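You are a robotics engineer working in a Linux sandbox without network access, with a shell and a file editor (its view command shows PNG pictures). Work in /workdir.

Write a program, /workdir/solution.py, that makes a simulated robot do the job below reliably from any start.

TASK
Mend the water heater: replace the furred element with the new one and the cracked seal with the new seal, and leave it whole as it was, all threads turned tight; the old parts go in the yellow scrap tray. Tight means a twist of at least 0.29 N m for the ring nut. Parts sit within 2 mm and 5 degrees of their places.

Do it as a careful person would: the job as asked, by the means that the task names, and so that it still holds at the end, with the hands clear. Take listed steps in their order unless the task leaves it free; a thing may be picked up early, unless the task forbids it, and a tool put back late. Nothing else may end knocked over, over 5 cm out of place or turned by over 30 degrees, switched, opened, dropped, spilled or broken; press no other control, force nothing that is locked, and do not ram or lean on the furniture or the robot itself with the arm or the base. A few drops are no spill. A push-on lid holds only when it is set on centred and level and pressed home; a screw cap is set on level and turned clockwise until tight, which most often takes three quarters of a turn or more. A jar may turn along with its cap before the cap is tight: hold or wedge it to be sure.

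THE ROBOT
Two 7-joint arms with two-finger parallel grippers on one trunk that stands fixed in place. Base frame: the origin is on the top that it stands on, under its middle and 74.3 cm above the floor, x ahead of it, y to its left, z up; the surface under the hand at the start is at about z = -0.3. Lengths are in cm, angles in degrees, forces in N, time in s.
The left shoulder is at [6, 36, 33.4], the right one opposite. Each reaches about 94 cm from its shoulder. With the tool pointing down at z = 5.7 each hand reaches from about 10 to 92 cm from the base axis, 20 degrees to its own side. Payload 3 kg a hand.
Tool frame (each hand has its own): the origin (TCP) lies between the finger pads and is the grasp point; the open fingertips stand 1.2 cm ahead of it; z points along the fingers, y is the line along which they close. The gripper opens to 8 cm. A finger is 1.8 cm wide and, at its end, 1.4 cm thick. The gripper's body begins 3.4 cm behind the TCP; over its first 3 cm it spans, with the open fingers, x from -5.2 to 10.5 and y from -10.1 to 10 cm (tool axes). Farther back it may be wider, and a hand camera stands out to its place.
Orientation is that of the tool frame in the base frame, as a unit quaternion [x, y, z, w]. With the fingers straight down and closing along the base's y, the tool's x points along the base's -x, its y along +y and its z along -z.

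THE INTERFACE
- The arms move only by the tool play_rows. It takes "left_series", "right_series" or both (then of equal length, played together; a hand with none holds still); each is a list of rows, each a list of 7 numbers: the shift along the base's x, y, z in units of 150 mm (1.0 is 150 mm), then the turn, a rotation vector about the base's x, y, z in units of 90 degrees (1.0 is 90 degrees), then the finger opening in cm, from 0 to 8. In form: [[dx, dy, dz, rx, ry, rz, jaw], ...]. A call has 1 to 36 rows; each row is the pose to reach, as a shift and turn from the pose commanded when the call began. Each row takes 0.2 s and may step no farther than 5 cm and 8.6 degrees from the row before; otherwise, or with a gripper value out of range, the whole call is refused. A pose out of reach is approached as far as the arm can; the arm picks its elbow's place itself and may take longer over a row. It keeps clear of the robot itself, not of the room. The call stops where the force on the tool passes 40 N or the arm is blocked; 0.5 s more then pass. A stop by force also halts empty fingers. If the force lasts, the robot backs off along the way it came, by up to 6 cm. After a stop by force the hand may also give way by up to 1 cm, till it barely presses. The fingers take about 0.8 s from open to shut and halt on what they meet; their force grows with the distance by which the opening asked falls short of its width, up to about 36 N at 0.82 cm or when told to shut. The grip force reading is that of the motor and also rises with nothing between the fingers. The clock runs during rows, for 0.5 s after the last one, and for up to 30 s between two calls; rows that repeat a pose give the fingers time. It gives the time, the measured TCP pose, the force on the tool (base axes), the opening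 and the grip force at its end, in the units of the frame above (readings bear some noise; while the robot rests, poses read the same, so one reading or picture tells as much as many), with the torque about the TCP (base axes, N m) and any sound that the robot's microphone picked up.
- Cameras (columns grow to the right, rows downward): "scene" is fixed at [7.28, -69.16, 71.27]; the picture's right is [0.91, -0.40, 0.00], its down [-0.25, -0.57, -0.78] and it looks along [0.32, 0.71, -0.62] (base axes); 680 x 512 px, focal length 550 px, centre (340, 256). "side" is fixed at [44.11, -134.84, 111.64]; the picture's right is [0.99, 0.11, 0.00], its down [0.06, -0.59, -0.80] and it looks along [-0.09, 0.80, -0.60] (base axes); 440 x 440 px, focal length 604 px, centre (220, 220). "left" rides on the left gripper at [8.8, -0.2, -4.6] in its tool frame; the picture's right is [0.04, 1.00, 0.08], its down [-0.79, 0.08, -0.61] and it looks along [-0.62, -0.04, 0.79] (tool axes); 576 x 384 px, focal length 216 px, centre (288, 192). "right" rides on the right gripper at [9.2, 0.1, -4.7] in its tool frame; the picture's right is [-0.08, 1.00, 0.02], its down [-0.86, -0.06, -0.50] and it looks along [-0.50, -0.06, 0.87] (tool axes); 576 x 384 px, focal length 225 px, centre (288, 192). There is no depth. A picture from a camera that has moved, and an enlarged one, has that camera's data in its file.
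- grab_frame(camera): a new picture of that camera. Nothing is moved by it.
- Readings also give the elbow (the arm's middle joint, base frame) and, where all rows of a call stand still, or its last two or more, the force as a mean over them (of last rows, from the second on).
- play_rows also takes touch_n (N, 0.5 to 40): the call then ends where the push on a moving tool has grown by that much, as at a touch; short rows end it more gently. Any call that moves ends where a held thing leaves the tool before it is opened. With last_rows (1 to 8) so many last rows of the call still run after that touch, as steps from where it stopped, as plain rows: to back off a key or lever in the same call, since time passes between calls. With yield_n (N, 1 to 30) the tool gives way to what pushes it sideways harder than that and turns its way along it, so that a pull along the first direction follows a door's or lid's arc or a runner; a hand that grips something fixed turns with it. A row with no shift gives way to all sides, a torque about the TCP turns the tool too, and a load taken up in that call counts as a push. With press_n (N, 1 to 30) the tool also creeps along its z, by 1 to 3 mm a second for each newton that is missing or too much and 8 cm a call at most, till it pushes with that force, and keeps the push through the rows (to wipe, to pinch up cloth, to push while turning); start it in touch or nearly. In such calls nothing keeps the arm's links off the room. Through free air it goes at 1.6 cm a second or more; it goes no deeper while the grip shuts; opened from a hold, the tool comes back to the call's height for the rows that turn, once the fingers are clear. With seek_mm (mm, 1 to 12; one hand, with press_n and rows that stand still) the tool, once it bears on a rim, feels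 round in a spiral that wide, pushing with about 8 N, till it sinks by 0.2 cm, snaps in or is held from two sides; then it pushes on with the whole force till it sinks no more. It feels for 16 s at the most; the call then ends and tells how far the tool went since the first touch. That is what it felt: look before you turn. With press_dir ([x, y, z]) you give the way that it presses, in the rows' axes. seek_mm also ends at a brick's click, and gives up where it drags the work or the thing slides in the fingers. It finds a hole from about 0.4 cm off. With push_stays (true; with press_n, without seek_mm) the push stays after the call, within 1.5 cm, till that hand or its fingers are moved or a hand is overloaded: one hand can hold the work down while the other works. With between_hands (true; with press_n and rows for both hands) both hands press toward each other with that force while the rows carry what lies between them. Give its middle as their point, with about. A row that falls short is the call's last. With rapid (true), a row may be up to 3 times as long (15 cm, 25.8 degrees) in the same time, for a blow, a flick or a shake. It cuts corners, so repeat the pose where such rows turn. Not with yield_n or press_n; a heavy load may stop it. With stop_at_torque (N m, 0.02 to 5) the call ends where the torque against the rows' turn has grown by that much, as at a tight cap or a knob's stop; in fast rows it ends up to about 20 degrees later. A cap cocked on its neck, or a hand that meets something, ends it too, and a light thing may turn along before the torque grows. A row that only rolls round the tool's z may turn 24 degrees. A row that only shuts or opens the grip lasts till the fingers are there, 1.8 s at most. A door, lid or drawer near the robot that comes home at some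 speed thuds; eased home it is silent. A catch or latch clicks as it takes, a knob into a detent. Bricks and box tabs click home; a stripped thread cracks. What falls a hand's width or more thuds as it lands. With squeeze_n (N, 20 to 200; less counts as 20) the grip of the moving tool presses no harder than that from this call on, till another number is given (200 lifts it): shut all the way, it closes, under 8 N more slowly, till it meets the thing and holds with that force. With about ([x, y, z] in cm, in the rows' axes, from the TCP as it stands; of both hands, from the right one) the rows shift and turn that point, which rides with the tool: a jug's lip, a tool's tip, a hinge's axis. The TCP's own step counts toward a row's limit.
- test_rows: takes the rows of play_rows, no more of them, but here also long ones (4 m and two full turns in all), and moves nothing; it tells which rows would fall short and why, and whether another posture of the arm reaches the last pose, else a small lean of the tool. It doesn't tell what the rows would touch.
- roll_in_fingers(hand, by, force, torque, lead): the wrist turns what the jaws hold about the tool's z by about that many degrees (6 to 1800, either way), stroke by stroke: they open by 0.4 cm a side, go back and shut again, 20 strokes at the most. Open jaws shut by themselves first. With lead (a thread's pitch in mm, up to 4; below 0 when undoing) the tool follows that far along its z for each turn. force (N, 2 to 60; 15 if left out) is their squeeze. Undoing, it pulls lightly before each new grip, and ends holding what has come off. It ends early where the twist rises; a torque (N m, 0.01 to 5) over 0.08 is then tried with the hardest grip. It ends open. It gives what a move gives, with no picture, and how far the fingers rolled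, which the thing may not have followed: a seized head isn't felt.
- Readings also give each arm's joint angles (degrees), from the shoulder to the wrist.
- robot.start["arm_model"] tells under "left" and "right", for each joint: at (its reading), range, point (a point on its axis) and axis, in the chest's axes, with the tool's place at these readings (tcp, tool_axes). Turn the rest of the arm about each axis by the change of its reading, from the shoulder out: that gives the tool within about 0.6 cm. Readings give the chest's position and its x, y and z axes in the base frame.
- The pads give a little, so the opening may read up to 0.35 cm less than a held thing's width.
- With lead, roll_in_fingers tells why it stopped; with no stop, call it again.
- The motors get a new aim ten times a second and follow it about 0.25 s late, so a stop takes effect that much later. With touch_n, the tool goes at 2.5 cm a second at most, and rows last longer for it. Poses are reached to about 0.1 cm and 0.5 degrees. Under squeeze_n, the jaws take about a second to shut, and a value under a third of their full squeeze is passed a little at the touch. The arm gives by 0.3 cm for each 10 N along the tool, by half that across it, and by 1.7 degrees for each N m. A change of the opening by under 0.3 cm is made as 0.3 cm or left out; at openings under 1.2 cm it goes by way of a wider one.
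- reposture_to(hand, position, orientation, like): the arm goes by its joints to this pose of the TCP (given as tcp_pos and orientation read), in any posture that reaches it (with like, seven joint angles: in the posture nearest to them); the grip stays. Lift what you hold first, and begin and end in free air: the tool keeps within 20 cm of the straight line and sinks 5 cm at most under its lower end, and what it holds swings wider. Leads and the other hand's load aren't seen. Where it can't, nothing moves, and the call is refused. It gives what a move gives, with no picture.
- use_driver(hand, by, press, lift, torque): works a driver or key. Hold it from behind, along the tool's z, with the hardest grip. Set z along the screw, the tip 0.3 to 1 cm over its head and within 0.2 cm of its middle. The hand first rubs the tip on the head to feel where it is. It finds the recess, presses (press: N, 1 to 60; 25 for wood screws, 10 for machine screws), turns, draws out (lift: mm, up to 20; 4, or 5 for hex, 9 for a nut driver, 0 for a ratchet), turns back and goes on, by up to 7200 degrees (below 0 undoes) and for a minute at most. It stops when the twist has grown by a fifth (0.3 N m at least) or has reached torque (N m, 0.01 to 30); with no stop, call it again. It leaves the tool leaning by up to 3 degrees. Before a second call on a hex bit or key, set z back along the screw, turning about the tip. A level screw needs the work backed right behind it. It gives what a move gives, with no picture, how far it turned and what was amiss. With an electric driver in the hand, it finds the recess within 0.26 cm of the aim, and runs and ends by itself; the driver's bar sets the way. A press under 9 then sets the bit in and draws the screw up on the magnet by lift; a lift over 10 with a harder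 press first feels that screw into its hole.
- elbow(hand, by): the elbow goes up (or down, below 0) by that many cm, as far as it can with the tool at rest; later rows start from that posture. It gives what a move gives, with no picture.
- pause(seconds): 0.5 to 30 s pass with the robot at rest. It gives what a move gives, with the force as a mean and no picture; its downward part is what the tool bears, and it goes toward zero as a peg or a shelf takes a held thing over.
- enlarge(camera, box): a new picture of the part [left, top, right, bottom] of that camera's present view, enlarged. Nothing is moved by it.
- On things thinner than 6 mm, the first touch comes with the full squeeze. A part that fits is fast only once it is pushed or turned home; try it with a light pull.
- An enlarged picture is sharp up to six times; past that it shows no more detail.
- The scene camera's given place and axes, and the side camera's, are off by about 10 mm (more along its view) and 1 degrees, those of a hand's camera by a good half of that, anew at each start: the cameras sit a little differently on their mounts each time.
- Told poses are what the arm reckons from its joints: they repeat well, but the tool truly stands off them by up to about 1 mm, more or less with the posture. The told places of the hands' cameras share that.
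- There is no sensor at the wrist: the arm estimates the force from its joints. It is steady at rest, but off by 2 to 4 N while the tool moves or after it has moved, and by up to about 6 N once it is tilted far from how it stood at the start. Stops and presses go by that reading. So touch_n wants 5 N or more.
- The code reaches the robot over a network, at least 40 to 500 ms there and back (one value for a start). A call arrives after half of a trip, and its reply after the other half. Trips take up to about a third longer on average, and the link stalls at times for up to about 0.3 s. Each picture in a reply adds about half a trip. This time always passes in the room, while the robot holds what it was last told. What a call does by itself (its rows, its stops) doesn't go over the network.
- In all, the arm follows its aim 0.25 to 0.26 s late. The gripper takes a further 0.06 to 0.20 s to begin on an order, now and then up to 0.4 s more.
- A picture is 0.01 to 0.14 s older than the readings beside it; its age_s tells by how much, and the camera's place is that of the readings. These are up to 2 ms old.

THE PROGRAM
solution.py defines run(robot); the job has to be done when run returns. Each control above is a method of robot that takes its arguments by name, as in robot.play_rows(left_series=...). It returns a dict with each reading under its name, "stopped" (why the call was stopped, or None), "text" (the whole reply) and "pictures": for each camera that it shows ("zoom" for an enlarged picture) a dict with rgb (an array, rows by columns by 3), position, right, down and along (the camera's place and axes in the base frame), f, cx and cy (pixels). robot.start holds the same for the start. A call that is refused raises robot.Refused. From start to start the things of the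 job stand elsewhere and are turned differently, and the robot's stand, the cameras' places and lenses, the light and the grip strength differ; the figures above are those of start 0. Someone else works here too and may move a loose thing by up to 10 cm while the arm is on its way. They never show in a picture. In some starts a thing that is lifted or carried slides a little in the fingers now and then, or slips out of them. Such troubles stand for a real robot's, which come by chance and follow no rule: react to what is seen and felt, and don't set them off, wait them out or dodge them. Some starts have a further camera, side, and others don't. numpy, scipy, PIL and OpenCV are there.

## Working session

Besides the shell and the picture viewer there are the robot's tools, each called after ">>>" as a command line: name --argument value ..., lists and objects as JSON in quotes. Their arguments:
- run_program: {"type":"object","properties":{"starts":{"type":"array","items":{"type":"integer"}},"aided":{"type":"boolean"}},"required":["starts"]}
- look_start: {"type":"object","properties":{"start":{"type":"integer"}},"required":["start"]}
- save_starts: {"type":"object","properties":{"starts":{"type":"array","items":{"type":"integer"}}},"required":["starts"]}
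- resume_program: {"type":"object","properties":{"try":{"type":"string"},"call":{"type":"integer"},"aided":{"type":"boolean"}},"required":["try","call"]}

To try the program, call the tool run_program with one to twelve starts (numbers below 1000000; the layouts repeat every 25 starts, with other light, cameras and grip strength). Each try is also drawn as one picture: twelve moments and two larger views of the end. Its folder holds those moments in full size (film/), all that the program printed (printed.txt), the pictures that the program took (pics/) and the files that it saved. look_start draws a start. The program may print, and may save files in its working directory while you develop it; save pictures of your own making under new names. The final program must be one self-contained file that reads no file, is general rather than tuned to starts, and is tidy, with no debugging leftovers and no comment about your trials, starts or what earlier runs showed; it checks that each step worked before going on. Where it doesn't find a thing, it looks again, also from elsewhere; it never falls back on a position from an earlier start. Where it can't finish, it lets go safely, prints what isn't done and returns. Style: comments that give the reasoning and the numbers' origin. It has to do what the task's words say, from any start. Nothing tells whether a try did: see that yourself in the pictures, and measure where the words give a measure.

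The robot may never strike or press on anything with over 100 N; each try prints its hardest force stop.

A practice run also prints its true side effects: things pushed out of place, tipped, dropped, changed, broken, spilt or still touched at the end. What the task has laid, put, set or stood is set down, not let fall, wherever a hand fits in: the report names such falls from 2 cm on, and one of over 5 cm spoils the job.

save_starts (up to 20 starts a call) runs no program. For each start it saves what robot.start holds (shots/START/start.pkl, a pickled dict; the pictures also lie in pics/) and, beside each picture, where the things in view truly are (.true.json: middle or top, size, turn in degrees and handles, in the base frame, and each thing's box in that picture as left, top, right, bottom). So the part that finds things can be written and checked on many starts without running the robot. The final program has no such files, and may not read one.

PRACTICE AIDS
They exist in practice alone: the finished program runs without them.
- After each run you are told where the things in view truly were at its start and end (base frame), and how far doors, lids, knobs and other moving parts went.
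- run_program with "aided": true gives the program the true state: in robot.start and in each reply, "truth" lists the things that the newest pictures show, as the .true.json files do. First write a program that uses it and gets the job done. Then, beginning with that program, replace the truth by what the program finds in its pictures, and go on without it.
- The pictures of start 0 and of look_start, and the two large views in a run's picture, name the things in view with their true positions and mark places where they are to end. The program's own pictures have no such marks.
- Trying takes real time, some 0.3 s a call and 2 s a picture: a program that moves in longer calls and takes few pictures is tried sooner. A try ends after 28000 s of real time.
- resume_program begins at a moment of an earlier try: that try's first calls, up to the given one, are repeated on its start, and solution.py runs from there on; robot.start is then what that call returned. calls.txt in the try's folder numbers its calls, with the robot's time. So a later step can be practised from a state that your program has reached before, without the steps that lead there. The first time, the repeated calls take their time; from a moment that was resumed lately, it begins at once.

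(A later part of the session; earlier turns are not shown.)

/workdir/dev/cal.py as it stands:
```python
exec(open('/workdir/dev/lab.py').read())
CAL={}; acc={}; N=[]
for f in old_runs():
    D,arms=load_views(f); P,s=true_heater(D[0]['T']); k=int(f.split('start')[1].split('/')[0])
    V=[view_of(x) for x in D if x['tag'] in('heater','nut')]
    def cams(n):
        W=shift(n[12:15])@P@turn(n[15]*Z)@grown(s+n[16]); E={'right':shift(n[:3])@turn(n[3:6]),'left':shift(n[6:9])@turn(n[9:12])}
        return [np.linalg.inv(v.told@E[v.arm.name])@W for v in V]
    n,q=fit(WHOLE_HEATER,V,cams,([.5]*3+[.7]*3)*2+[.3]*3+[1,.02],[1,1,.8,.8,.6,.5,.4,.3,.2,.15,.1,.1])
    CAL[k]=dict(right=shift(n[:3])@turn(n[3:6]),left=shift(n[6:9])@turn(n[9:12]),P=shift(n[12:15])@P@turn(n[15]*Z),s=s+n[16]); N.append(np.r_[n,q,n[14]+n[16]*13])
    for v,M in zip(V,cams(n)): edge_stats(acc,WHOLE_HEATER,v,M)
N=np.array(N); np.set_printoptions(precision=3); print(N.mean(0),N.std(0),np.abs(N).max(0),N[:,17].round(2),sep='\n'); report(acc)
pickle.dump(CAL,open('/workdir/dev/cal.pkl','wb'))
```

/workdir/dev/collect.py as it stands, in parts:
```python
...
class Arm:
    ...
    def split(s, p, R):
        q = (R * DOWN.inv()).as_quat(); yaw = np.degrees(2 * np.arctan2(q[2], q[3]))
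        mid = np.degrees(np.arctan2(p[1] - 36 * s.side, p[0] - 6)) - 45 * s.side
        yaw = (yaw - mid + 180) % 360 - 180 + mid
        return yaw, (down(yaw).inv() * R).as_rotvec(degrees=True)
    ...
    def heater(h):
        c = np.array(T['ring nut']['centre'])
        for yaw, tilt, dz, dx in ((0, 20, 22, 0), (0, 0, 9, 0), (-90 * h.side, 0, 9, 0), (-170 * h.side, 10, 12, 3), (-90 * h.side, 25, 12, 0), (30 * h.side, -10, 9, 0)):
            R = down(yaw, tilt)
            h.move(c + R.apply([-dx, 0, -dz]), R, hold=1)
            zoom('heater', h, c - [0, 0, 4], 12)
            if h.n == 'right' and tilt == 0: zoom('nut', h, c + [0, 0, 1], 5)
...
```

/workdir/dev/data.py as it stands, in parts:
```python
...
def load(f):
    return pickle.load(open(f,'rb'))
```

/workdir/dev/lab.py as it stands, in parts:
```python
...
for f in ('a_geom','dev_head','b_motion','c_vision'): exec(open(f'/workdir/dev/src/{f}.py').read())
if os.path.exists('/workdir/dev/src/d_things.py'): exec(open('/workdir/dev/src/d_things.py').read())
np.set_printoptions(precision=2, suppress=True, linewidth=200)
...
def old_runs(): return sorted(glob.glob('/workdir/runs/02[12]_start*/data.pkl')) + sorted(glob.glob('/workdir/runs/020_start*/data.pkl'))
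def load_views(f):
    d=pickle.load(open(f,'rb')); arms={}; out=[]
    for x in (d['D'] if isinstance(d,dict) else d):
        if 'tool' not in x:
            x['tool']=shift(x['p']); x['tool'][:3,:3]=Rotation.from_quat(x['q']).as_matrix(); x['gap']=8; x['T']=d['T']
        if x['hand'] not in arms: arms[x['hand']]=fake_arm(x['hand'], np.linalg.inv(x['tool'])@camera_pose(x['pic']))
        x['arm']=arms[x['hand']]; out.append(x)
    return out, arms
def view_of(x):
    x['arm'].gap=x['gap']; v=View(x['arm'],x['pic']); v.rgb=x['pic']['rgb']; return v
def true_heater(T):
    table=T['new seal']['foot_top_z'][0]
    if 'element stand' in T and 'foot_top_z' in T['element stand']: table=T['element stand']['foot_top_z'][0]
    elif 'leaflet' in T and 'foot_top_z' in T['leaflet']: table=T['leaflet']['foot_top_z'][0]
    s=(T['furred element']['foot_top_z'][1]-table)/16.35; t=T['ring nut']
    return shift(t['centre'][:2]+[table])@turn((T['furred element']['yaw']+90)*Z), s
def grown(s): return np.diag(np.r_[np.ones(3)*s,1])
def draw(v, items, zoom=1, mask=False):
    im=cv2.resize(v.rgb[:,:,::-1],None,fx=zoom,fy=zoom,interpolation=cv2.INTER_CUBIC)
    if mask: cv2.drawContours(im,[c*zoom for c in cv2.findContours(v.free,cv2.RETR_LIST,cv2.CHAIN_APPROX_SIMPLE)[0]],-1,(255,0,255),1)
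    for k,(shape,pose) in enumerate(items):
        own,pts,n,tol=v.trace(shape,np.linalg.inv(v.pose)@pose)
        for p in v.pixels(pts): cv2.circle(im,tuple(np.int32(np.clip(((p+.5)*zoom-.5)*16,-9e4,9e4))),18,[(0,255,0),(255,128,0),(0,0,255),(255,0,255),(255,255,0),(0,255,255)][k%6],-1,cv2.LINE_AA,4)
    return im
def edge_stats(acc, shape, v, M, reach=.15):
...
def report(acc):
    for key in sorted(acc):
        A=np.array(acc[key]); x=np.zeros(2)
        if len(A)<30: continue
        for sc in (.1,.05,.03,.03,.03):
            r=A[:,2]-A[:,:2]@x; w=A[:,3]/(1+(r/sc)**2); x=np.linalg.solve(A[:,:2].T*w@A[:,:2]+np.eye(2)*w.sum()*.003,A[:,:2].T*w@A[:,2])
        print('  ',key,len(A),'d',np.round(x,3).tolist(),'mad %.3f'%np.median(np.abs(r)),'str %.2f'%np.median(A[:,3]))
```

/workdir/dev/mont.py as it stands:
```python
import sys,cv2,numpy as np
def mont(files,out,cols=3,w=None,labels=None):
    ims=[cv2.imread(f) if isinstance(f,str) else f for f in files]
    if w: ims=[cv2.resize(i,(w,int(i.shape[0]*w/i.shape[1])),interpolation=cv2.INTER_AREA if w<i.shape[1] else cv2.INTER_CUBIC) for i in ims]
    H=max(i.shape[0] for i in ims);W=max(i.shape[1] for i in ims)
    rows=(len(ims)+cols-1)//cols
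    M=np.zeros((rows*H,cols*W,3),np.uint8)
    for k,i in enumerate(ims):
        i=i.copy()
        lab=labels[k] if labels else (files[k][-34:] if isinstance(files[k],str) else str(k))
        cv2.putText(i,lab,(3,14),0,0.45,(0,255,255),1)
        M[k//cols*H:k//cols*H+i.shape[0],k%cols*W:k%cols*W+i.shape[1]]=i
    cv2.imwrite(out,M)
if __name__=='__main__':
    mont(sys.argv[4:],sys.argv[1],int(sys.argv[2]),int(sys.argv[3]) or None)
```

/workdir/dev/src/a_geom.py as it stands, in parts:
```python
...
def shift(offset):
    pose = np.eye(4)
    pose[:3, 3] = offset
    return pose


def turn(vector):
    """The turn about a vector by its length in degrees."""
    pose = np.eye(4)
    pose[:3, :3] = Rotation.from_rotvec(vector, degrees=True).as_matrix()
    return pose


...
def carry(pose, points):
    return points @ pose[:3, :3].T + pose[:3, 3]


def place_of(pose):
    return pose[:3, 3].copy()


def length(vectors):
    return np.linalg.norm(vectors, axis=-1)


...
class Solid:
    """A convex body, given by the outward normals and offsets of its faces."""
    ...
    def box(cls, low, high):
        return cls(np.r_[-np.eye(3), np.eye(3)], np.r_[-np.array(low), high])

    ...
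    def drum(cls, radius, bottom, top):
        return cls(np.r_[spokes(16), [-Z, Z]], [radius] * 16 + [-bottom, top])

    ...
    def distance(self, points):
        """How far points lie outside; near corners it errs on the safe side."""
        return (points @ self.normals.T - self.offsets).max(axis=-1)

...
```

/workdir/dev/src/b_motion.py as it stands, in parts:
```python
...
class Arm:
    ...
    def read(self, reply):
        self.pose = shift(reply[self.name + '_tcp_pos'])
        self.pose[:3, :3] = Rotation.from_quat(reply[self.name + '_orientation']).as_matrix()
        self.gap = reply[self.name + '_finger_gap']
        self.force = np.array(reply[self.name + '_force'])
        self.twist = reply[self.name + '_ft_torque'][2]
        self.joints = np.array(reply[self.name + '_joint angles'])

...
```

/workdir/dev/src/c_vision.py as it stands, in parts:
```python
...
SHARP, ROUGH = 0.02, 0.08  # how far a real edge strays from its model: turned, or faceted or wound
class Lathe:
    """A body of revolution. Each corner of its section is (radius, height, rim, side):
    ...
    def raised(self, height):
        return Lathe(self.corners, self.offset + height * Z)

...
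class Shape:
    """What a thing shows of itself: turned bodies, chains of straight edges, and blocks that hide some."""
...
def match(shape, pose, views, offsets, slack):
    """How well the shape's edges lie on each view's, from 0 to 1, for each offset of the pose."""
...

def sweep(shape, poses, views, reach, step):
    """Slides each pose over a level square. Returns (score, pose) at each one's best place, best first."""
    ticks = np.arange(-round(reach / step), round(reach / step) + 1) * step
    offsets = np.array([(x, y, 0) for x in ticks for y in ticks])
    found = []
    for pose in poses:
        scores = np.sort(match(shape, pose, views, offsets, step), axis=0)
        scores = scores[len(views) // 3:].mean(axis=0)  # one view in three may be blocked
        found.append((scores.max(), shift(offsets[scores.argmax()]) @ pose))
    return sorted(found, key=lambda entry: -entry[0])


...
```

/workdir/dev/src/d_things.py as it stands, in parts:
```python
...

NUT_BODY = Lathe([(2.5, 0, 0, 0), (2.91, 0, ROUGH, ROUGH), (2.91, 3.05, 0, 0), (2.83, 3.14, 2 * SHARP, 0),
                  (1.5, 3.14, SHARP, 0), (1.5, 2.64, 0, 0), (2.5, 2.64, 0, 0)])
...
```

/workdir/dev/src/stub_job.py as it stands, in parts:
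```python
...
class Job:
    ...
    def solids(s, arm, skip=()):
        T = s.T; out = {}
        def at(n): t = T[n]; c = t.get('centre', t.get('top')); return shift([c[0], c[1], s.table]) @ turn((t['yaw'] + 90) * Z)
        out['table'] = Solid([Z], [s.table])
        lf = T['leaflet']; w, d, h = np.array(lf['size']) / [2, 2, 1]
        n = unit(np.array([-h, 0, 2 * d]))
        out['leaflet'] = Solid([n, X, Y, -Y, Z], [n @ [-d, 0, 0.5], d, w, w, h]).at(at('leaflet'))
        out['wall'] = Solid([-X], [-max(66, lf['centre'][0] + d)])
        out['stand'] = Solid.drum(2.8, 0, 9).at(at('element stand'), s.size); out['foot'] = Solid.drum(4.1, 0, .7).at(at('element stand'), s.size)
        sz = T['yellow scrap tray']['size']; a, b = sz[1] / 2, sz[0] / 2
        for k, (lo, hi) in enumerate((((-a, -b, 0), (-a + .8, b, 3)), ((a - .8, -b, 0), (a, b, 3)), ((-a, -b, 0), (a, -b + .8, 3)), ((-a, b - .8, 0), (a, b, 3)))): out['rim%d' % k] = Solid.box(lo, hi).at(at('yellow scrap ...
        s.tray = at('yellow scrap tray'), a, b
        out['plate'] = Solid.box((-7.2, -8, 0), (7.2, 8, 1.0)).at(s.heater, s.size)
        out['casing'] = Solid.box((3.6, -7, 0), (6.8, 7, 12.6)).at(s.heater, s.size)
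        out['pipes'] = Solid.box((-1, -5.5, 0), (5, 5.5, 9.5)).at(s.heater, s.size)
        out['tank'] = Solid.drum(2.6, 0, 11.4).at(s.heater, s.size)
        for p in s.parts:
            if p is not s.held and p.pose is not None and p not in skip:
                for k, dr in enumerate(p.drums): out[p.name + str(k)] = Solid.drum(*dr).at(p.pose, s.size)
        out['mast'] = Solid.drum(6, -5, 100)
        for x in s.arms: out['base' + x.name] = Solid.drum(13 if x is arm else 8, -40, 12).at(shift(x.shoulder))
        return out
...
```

View /tmp/m.png

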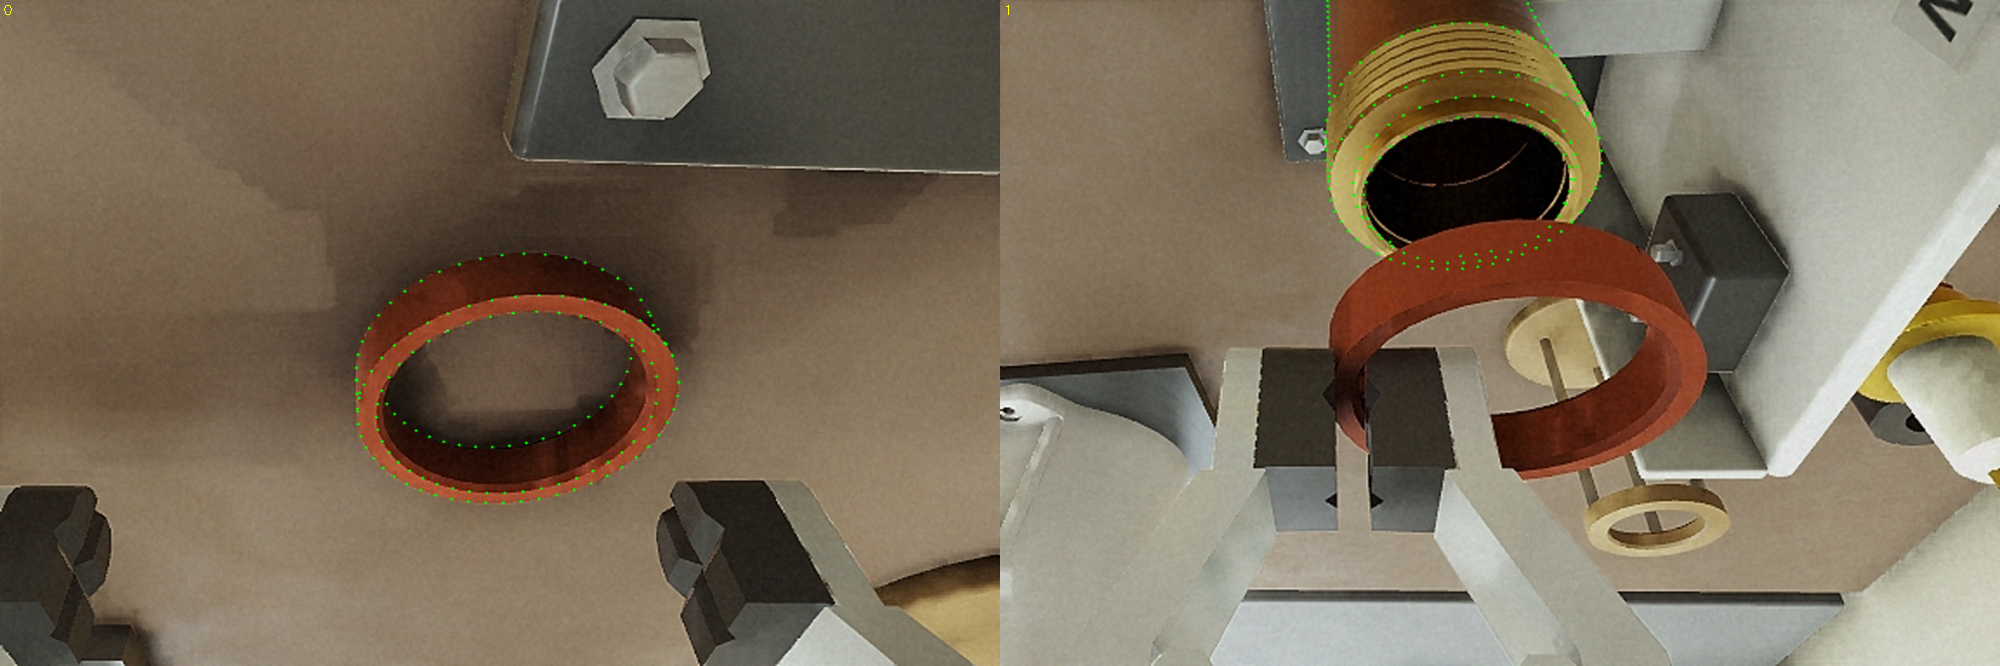

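```bash
cd /workdir && python3 - <<'EOF'
p='dev/src/d_things.py'; s=open(p).read()
a=s.index("NUT_BODY ="); 
s=s[:a]+'''NUT_BODY = Lathe([(2.5, 0, SHARP, 0), (2.91, 0, ROUGH, ROUGH), (2.91, 3.05, 0, 0), (2.82, 3.13, 2 * SHARP, 0),
                  (1.5, 3.13, SHARP, 0), (1.5, 2.64, 0, 0), (2.5, 2.64, 0, 0)])
SEAL_BODY = Lathe([(1.96, 0.13, SHARP, 0), (2.08, 0, 0, 0), (2.38, 0, SHARP, SHARP), (2.38, 0.9, SHARP, 0),
                   (2.08, 0.9, SHARP, 0), (1.96, 0.77, 0, 0)])
COIL = Lathe([(0, 0.27, 0, 0), (1.53, 0.27, ROUGH, ROUGH), (1.56, 7.91, 0, 0), (0, 7.91, 0, 0)])
FLANGE = Lathe([(0, 7.91, 0, 0), (2.3, 7.91, SHARP, SHARP), (2.28, 8.43, SHARP, 0), (0, 8.43, 0, 0)])
HEAD = Lathe([(0, 8.44, 0, 0), (1.37, 8.44, SHARP, SHARP), (1.37, 11.16, SHARP, 0), (1.17, 11.37, SHARP, 0),
              (0, 11.37, 0, 0)])
PINS = [Lathe([(0, 11.37, 0, 0), (0.19, 11.37, SHARP, SHARP), (0.18, 11.88, SHARP, 0), (0, 11.88, 0, 0)], side * Y)
        for side in (-0.62, 0.62)]
TANK = Lathe([(1.77, 0.65, 0, 0), (2.38, 0.65, 0, 2 * SHARP), (2.38, 9.8, 0, 0), (1.77, 9.8, 0, 0)])
NECK = Lathe([(1.77, 9.8, 0, 0), (2.45, 9.8, 2 * SHARP, SHARP), (2.44, 11.22, 2 * SHARP, 0), (2.34, 11.32, 0, 0),
              (1.94, 11.32, 0, 0), (1.77, 11.63, SHARP, 0)])

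# How high above the bench each part's foot sits in the whole heater.
SEAL_SEAT, ELEMENT_SEAT, NUT_SEAT = 11.32, 4.31, 10.22
PLATE = (-4.46, -8.58, 0), (8.0, 8.58, 0.65)
CASING = [((6.9, -7.59, 0), (7.26, 7.59, 13.1)), ((4.12, -7.59, 0), (7.26, -7.3, 13.1)),
          ((4.12, 7.3, 0), (7.26, 7.59, 13.1))]


def heater_shape(*lathes):
    plate_top = [(x, y, 0.65) for x, y in ((7, -8.58), (-4.46, -8.58), (-4.46, 8.58), (7, 8.58))]
    casing_top = [(x, y, 13.1) for x, y in ((4.12, -7.59), (7.26, -7.59), (7.26, 7.59), (4.12, 7.59))]
    return Shape([TANK, *lathes], [plate_top, casing_top], [Solid.box(*box) for box in CASING])


WHOLE_HEATER = heater_shape(NUT_BODY.raised(NUT_SEAT), HEAD.raised(ELEMENT_SEAT))
'''
open(p,'w').write(s)
EOF
python3 dev/cal.py | head -3
cat > /tmp/t2.py <<'EOF'
exec(open('/workdir/dev/lab.py').read())
CAL=pickle.load(open('/workdir/dev/cal.pkl','rb'))
STAND=Shape([Lathe([(0,0,0,0),(4.05,0,0,0),(4.05,.6,SHARP,0),(0,.6,0,0)]),Lathe([(1.8,8.3,0,0),(2.55,8.3,0,0),(2.55,8.9,SHARP,0),(1.8,8.9,SHARP,0)])])
ims=[];acc={}
for f in old_runs():
    D,arms=load_views(f); k=int(f.split('start')[1].split('/')[0]); C=CAL[k]; s=C['s']; T=D[0]['T']; tb=C['P'][2,3]
    for a in arms.values(): a.camera_error=C[a.name]
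    def at(n): t=T[n]; c=t.get('centre',t.get('top')); return shift([c[0],c[1],tb])@turn((t['yaw']+90)*Z)
    print(k,round(s,2),T['yellow scrap tray']['size'],T['leaflet']['size'],end='; ')
    for x in D:
        if x['tag']=='element stand': v=view_of(x); edge_stats(acc,STAND,v,np.linalg.inv(v.pose)@at('element stand')@grown(s),.3)
    if k in (102,107):
        w,d,h=np.array(T['leaflet']['size'])/[2,2,1]; LF=Shape(chains=[[(-d,-w,0),(-d,w,0),(d,w,h),(d,-w,h),(-d,-w,0)]])
        b,a=np.array(T['yellow scrap tray']['size'][:2])/2; h=T['yellow scrap tray']['size'][2]; TR=Shape(chains=[[(-a,-b,h),(a,-b,h),(a,b,h),(-a,b,h),(-a,-b,h)]],spacing=.5)
        V=[view_of(x) for x in D if x['tag']=='survey']
        for v in V[::2]: ims.append(draw(v,[(STAND,at('element stand')@grown(s)),(LF,at('leaflet')),(TR,at('yellow scrap tray'))],2))
print(); report(acc); mont(ims,'/tmp/m.png',2,900)
EOF
rm -f /tmp/m.png; python3 /tmp/t2.py
```

```text
[-0.011 -0.173  0.156 -0.109 -0.058 -0.15  -0.105  0.023 -0.007 -0.126  0.071 -0.085 -0.001  0.007 -0.018  0.025  0.011  0.91   0.128]
[0.294 0.354 0.718 0.461 0.289 0.314 0.334 0.312 0.577 0.353 0.299 0.352 0.036 0.041 0.053 0.279 0.004 0.014 0.059]
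[0.631 0.725 1.769 0.993 0.697 0.828 0.762 0.866 1.261 0.72  0.766 0.734 0.079 0.129 0.15  0.698 0.02  0.931 0.268]
101 1.07 [16.2, 18.3, 3.2] [42.1, 19.3, 26.6]; 102 1.03 [18.3, 19.4, 3.2] [40.9, 18.8, 25.8]; 103 0.97 [16.1, 19.7, 2.9] [42.2, 19.3, 26.6]; 104 1.07 [16.9, 18.1, 2.9] [45.5, 20.8, 28.7]; 105 1.06 [16.4, 17.6, 2.9] [44.6, 20.5, 28.2]; 106 0.99 [15.9, 17.8, 3.2] [41.9, 19.2, 26.5]; 107 1.04 [18.3, 18.9, 3.0] [38.9, 17.9, 24.6]; 108 1.0 [15.7, 20.3, 3.1] [40.5, 18.6, 25.6]; 110 1.05 [18.4, 20.4, 3.2] [42.4, 19.5, 26.8]; 111 0.97 [16.8, 17.8, 3.2] [40.8, 18.7, 25.8]; 112 0.96 [16.2, 19.2, 3.2] [44.9, 20.6, 28.3]; 113 1.04 [16.3, 18.0, 3.2] [45.3, 20.8, 28.6]; 114 1.03 [17.2, 18.6, 3.1] [45.3, 20.8, 28.6]; 115 1.0 [16.1, 18.7, 2.8] [39.0, 17.9, 24.6]; 116 1.02 [17.8, 18.8, 2.8] [41.2, 18.9, 26.1]; 117 1.04 [16.3, 20.4, 3.1] [41.2, 18.9, 26.1]; 118 1.03 [17.3, 19.6, 3.2] [44.0, 20.2, 27.8]; 119 1.06 [16.9, 19.4, 3.0] [42.5, 19.5, 26.8]; 120 0.95 [16.0, 20.3, 2.9] [44.0, 20.2, 27.8]; 121 1.04 [16.9, 18.6, 2.9] [43.2, 19.8, 27.3]; 122 1.07 [16.0, 17.8, 3.0] [45.1, 20.7, 28.5]; 123 0.94 [16.6, 19.5, 2.8] [44.9, 20.6, 28.3]; 124 1.05 [16.1, 20.0, 3.0] [42.8, 19.6, 27.0]; 20 0.96 [16.0, 20.3, 2.9] [44.0, 20.2, 27.8]; 0 1.01 [16.9, 19.0, 2.9] [42.7, 19.6, 27.0]; 9 1.07 [18.0, 19.0, 3.1] [41.9, 19.2, 26.5]; 
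   ('rim', 1.8, 8.9) 1628 d [0.007, -0.025] mad 0.053 str 0.97
   ('rim', 2.55, 8.9) 2332 d [0.064, 0.068] mad 0.055 str 0.96
   ('rim', 4.05, 0.6) 3372 d [-0.035, 0.032] mad 0.063 str 0.98
```

View /tmp/m.png

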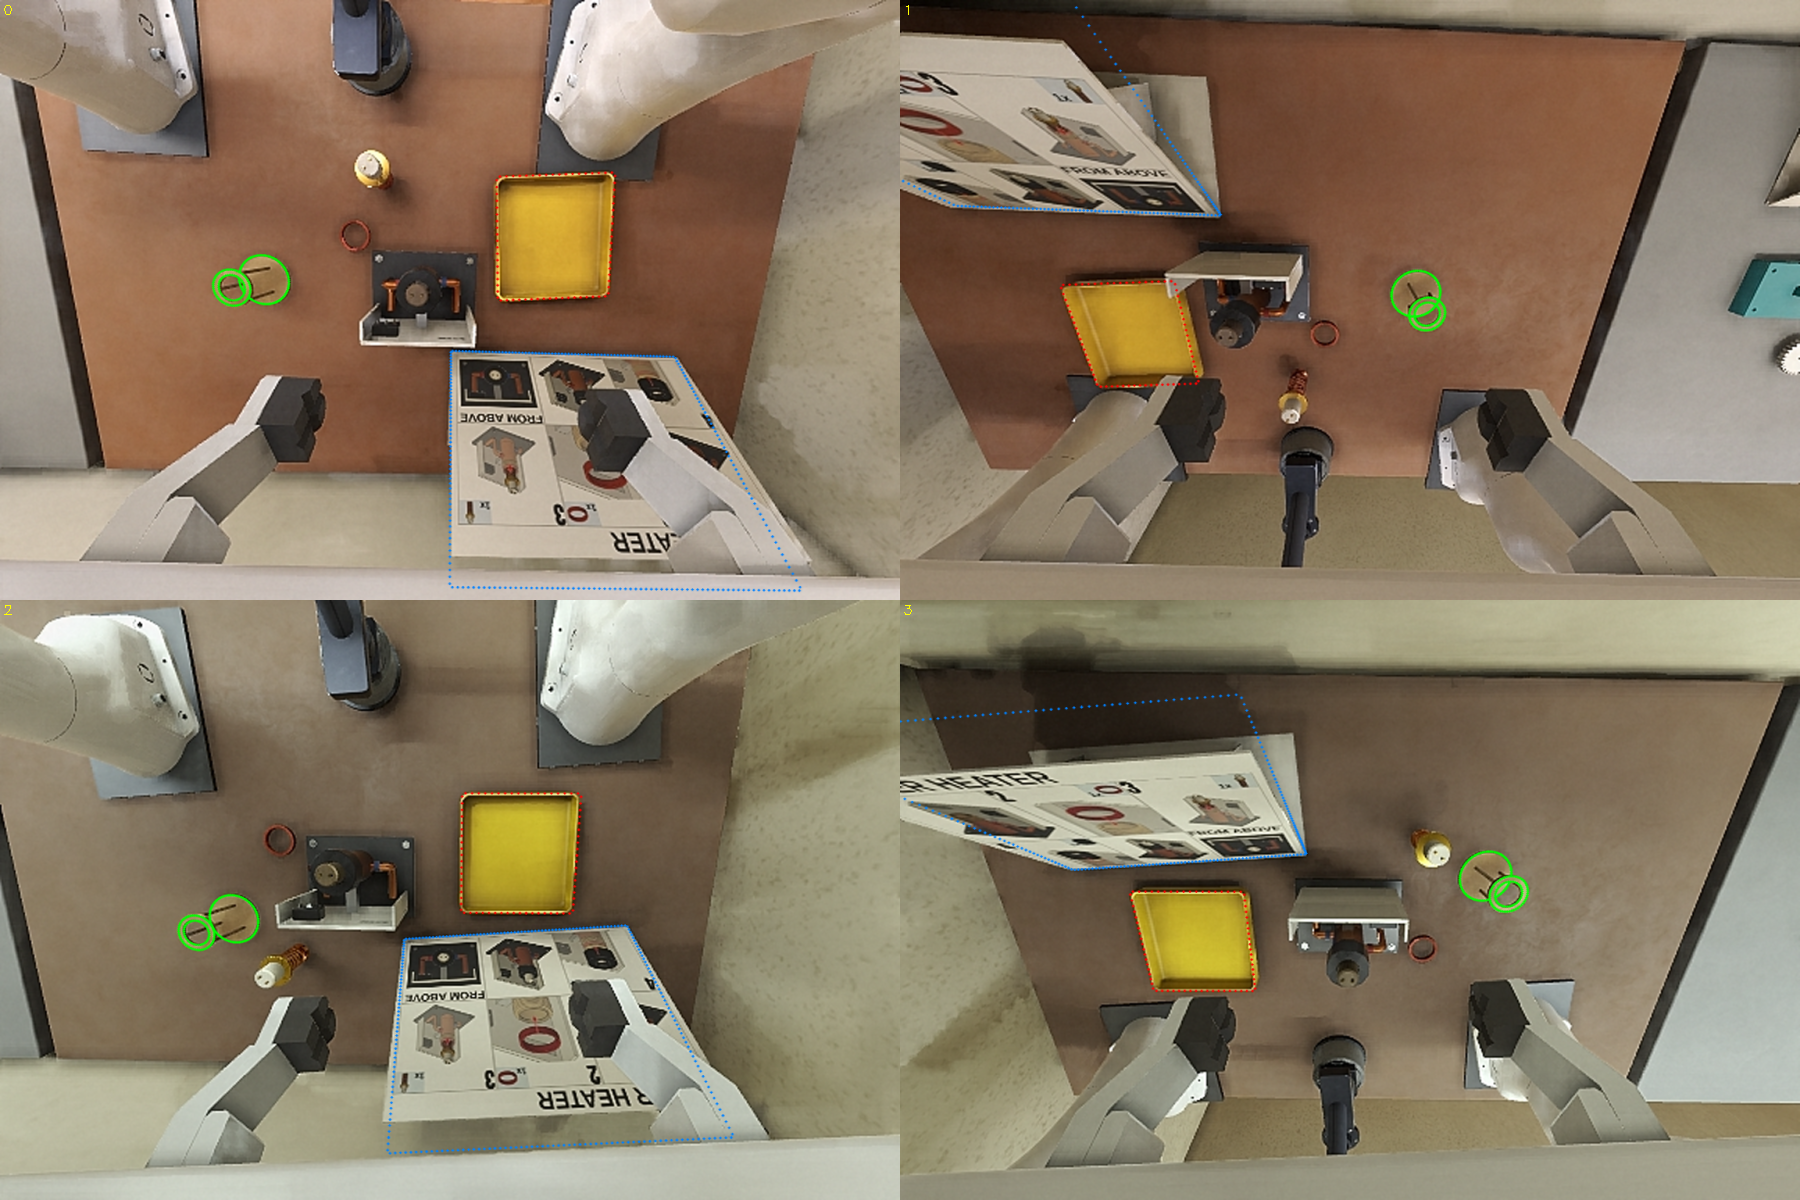

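```bash
cd /workdir && cat >> dev/src/d_things.py <<'EOF'
STAND = Shape([Lathe([(0, 0, 0, 0), (4.02, 0, 0, 0), (4.02, 0.62, 2 * SHARP, 0), (0, 0.62, 0, 0)]),
               Lathe([(1.8, 8.3, 0, 0), (2.6, 8.3, 0, 0), (2.6, 8.92, 2 * SHARP, 0), (1.8, 8.92, 2 * SHARP, 0)])],
              spacing=0.6)
TRAY_HALF, TRAY_RIM, TRAY_FLOOR = np.array([9.5, 8.5]), 3.0, 0.4
TRAY = Shape(chains=[[(*TRAY_HALF * corner, TRAY_RIM) for corner in ((1, 1), (-1, 1), (-1, -1), (1, -1), (1, 1))]],
             spacing=0.5, tolerance=2 * ROUGH)
LEAFLET = Shape(chains=[[(0, -21.3, 0.3), (0, 21.3, 0.3), (15.3, 21.3, 27), (15.3, -21.3, 27), (0, -21.3, 0.3)]],
                spacing=1.2, tolerance=3 * ROUGH)
WALL_FOOT = Shape(chains=[[(0, -25, 0), (0, 25, 0)]], spacing=1.0)
EOF
python3 - <<'EOF'
p='/workdir/dev/src/c_vision.py'; s=open(p).read()
a=s.index("def sweep"); b=s.index("def fit")
s=s[:a]+'''def sweep(shape, poses, views, reach, step, taken=()):
    """Slides each pose over a level square, except into solids that are taken.
    Returns (score, pose) at each one's best place, the best first."""
    ticks = np.arange(-round(reach / step), round(reach / step) + 1) * step
    square = np.array([(x, y, 0) for x in ticks for y in ticks])
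    found = []
    for pose in poses:
        offsets = square
        for solid in taken:
            offsets = offsets[solid.distance(place_of(pose) + offsets + Z) > 0]
        if len(offsets):
            scores = np.sort(match(shape, pose, views, offsets, step), axis=0)
            scores = scores[len(views) // 3:].mean(axis=0)  # one view in three may be blocked
            found.append((scores.max(), shift(offsets[scores.argmax()]) @ pose))
    return sorted(found, key=lambda entry: -entry[0])


'''+s[b:]
open(p,'w').write(s)
EOF
cat > /tmp/t3.py <<'EOF'
exec(open('/workdir/dev/lab.py').read())
CAL=pickle.load(open('/workdir/dev/cal.pkl','rb'))
def search(shape,poses,views,step,taken=(),tile=10,xs=(10,70),ys=(-50,50)):
    t=time.time()
    f=sweep(shape,[shift((x,y,0))@p for x in np.arange(xs[0]+tile/2,xs[1],tile) for y in np.arange(ys[0]+tile/2,ys[1],tile) for p in poses],views,tile/2,step,taken)
    return f,time.time()-t
def verdict(name,ft,truth,pt=np.zeros(3),tol=2):
    f,t=ft; d=[length(carry(p,pt)[:2]-np.array(truth[:2])) for s,p in f]
    good=max([s for (s,p),e in zip(f,d) if e<tol],default=0); bad=max([s for (s,p),e in zip(f,d) if e>2*tol],default=0)
    print(f'{name} {good:.2f}/{bad:.2f} e{d[0]:.1f}'+('!!' if d[0]>tol else '  '),end=' '); TT[name]=t
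TT={}
EL=Shape([COIL,FLANGE,HEAD],spacing=.5); SE=Shape([SEAL_BODY],spacing=.5); CORE=Shape(WHOLE_HEATER.lathes,spacing=.6)
for f in old_runs():
    D,arms=load_views(f); k=int(f.split('start')[1].split('/')[0]); C=CAL[k]; s=C['s']; T=D[0]['T']; tb=shift(C['P'][2,3]*Z)
    V=[view_of(x) for x in D if x['tag']=='survey']; print('%3d'%k,end=' ')
    f1,t=search(CORE,[shift(-.3*Z)],V[:2],1,tile=20)
    t0=time.time(); f2=sweep(WHOLE_HEATER,[p@turn(y*Z) for _,p in f1[:4] for y in range(0,360,10)],V[:2],3,1)
    verdict('core',(f1,t),T['ring nut']['centre']); verdict('H',(f2,time.time()-t0),T['ring nut']['centre'])
    for a in arms.values(): a.camera_error=C[a.name]
    V=[view_of(x) for x in D if x['tag']=='survey']
    taken=[Solid.drum(4,-1,20).at(C['P'])]
    verdict('lf',search(LEAFLET,[tb@turn(y*Z)@grown(g) for y in range(-24,25,4) for g in(.93,1,1.07)],V,1.5,tile=60,xs=(15,75),ys=(-60,60)),T['leaflet']['centre'],9.8*X,2.5)
    verdict('tr',search(TRAY,[tb@turn(y*Z) for y in range(0,180,8)],V,1,tile=50,xs=(10,60)),T['yellow scrap tray']['centre'])
    verdict('st',search(STAND,[tb@grown(s)],V,.5,taken),T['element stand']['centre'],tol=1)
    verdict('se',search(SE,[tb@grown(s)],V,.4,taken),T['new seal']['centre'],tol=1)
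    verdict('el',search(EL,[tb@grown(s)],V,.4,taken),T['new element']['centre'],tol=1)
    if T['new element']['tilt']>5 or k==101: verdict('ly',search(EL,[tb@grown(s)@turn(y*Z)@shift(2.05*Z)@turn(85*Y)@shift(-6*Z) for y in range(0,360,15)],V,.8,taken,tile=20),T['new element']['centre'],6*Z,tol=1.5)
    w=[max((match(WALL_FOOT,shift((x,-25,0))@tb@turn(y*Z),V,np.zeros((1,3)),1).mean(),x,y) for x in range(55,95) for y in range(-14,15,2))][0]
    print('wall %.2f %d %d'%w)
print(TT)
EOF
time python3 /tmp/t3.py
```

```text
101 core 0.44/0.48 e31.1!! H 0.58/0.36 e0.4   lf 0.98/1.01 e9.1!! tr 0.87/0.64 e0.3   st 0.79/0.56 e0.1   se 0.87/0.62 e0.2   el 0.73/0.50 e0.2   ly 0.21/0.44 e49.0!! wall 1.00 74 -6
102 core 0.38/0.38 e0.8   H 0.53/0.30 e1.7   lf 1.18/0.95 e0.6   tr 0.88/0.41 e0.4   st 0.66/0.33 e0.3   se 0.74/0.51 e0.1   el 0.61/0.40 e0.1   wall 0.97 74 -2
103 core 0.37/0.39 e47.6!! H 0.45/0.35 e0.9   lf 1.05/1.11 e29.8!! tr 0.85/0.48 e0.4   st 0.72/0.34 e0.4   se 0.74/0.45 e0.2   el 0.61/0.44 e0.1   wall 0.92 71 -4
104 core 0.24/0.45 e35.8!! H 0.00/0.45 e39.1!! lf 1.09/0.89 e1.5   tr 0.82/0.54 e0.4   st 0.71/0.38 e0.2   se 0.90/0.60 e0.2   el 0.73/0.51 e0.3   wall 1.19 71 -4
105 core 0.38/0.52 e16.8!! H 0.50/0.36 e0.9   lf 1.27/1.39 e27.0!! tr 0.80/0.67 e0.5   st 0.68/0.38 e0.2   se 0.96/0.44 e0.2   el 0.67/0.51 e0.1   wall 0.71 72 -6
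106 core 0.44/0.46 e41.3!! H 0.58/0.42 e0.1   lf 1.22/1.21 e2.2   tr 0.83/0.51 e0.6   st 0.75/0.37 e0.3   se 0.93/0.60 e0.2   el 0.64/0.46 e0.4   wall 0.48 76 4
107 core 0.41/0.43 e40.5!! H 0.56/0.39 e0.3   lf 1.06/0.97 e0.7   tr 0.91/0.54 e0.2   st 0.77/0.37 e0.1   se 0.83/0.45 e0.2   el 0.68/0.41 e0.2   wall 0.88 67 -4
108 core 0.36/0.51 e42.2!! H 0.00/0.41 e37.9!! lf 1.35/1.02 e1.8   tr 0.81/0.57 e0.8   st 0.63/0.43 e0.4   se 0.72/0.46 e0.6   el 0.68/0.39 e0.3   wall 1.05 74 8
110 core 0.37/0.47 e30.3!! H 0.55/0.44 e0.8   lf 1.22/1.16 e2.5!! tr 0.84/0.50 e0.9   st 0.70/0.37 e0.2   se 0.94/0.46 e0.2   el 0.75/0.45 e0.1   wall 0.73 73 0
111 core 0.43/0.43 e44.6!! H 0.57/0.40 e0.7   lf 1.22/1.14 e1.0   tr 0.87/0.56 e1.0   st 0.56/0.40 e0.9   se 0.90/0.48 e0.6   el 0.66/0.43 e0.5   wall 0.75 74 -4
112 core 0.33/0.39 e46.3!! H 0.00/0.35 e45.2!! lf 1.06/1.11 e12.3!! tr 0.84/0.55 e0.8   st 0.65/0.38 e0.1   se 0.90/0.62 e0.4   el 0.70/0.41 e0.3   wall 0.48 71 0
113 core 0.00/0.47 e43.8!! H 0.00/0.40 e46.6!! lf 1.14/1.05 e1.2   tr 0.88/0.63 e0.2   st 0.56/0.33 e0.1   se 0.80/0.50 e0.4   el 0.63/0.40 e0.4   wall 0.83 75 8
114 core 0.41/0.43 e44.6!! H 0.59/0.37 e0.1   lf 1.09/1.29 e26.3!! tr 0.92/0.60 e0.3   st 0.83/0.39 e0.1   se 0.94/0.48 e0.1   el 0.77/0.41 e0.1   wall 0.80 72 -6
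115 core 0.39/0.40 e39.0!! H 0.55/0.35 e1.1   lf 1.18/0.84 e0.4   tr 0.88/0.54 e0.6   st 0.77/0.29 e0.2   se 0.77/0.53 e0.2   el 0.60/0.50 e0.2   wall 1.23 74 -6
116 core 0.36/0.46 e38.1!! H 0.51/0.40 e1.0   lf 0.93/0.86 e2.0   tr 0.88/0.58 e0.4   st 0.76/0.29 e0.4   se 0.91/0.51 e0.1   el 0.67/0.44 e0.1   wall 0.61 72 -8
117 core 0.44/0.38 e0.4   H 0.60/0.32 e0.4   lf 1.06/0.98 e0.7   tr 0.84/0.59 e0.8   st 0.66/0.44 e0.4   se 0.78/0.45 e0.3   el 0.58/0.45 e0.1   wall 0.93 67 -8
118 core 0.42/0.51 e36.9!! H 0.62/0.40 e0.1   lf 1.12/1.11 e1.1   tr 0.92/0.52 e0.2   st 0.71/0.34 e0.2   se 0.85/0.49 e0.3   el 0.53/0.47 e0.1   wall 0.53 79 4
119 core 0.41/0.51 e45.1!! H 0.00/0.41 e45.1!! lf 1.11/1.11 e14.1!! tr 0.91/0.53 e0.6   st 0.78/0.39 e0.1   se 0.85/0.52 e0.1   el 0.00/0.41 e20.5!! ly 0.34/0.43 e62.9!! wall 0.94 64 -6
120 core 0.31/0.41 e41.0!! H 0.00/0.39 e41.0!! lf 1.07/1.10 e11.2!! tr 0.86/0.46 e0.3   st 0.68/0.42 e0.3   se 0.75/0.63 e0.2   el 0.75/0.43 e0.1   wall 1.20 71 0
121 core 0.37/0.46 e36.5!! H 0.51/0.45 e0.4   lf 1.12/1.14 e12.6!! tr 0.86/0.43 e0.5   st 0.67/0.35 e0.3   se 0.87/0.44 e0.1   el 0.65/0.40 e0.1   wall 0.89 70 -6
122 core 0.40/0.53 e39.0!! H 0.55/0.46 e0.5   lf 1.12/0.93 e1.1   tr 0.84/0.60 e0.1   st 0.68/0.41 e0.2   se 0.87/0.57 e0.0   el 0.72/0.48 e0.4   wall 0.61 77 4
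123 core 0.37/0.49 e33.2!! H 0.53/0.43 e0.6   lf 1.13/1.13 e1.2   tr 0.91/0.42 e0.1   st 0.70/0.29 e0.1   se 0.84/0.56 e0.1   el 0.59/0.43 e0.1   wall 1.18 72 -4
124 core 0.43/0.46 e31.4!! H 0.60/0.41 e0.8   lf 1.06/0.89 e0.1   tr 0.87/0.63 e0.6   st 0.73/0.32 e0.2   se 0.87/0.59 e0.2   el 0.73/0.50 e0.3   wall 1.16 76 0
 20 core 0.38/0.51 e38.6!! H 0.56/0.39 e0.4   lf 1.29/1.03 e1.9   tr 0.84/0.53 e0.7   st 0.63/0.37 e0.3   se 0.85/0.57 e0.2   el 0.64/0.43 e0.1   wall 1.13 72 -4
  0 core 0.37/0.59 e36.5!! H 0.00/0.54 e37.4!! lf 1.20/0.88 e0.8   tr 0.88/0.58 e0.1   st 0.71/0.36 e0.3   se 0.85/0.59 e0.1   el 0.77/0.45 e0.3   wall 0.97 74 -2
  9 core 0.31/0.44 e55.1!! H 0.48/0.43 e0.9   lf 1.20/1.04 e1.1   tr 0.91/0.61 e1.4   st 0.69/0.32 e0.3   se 0.88/0.51 e0.3   el 0.00/0.47 e17.7!! ly 0.33/0.40 e37.8!! wall 0.89 72 4
{'core': 0.4491753578186035, 'H': 2.0116536617279053, 'lf': 2.296027898788452, 'tr': 2.1200597286224365, 'st': 0.9240288734436035, 'se': 1.0292840003967285, 'el': 1.5430784225463867, 'ly': 8.966529607772827}
real	4m27.284s
user	8m28.740s
sys	0m0.390s
```

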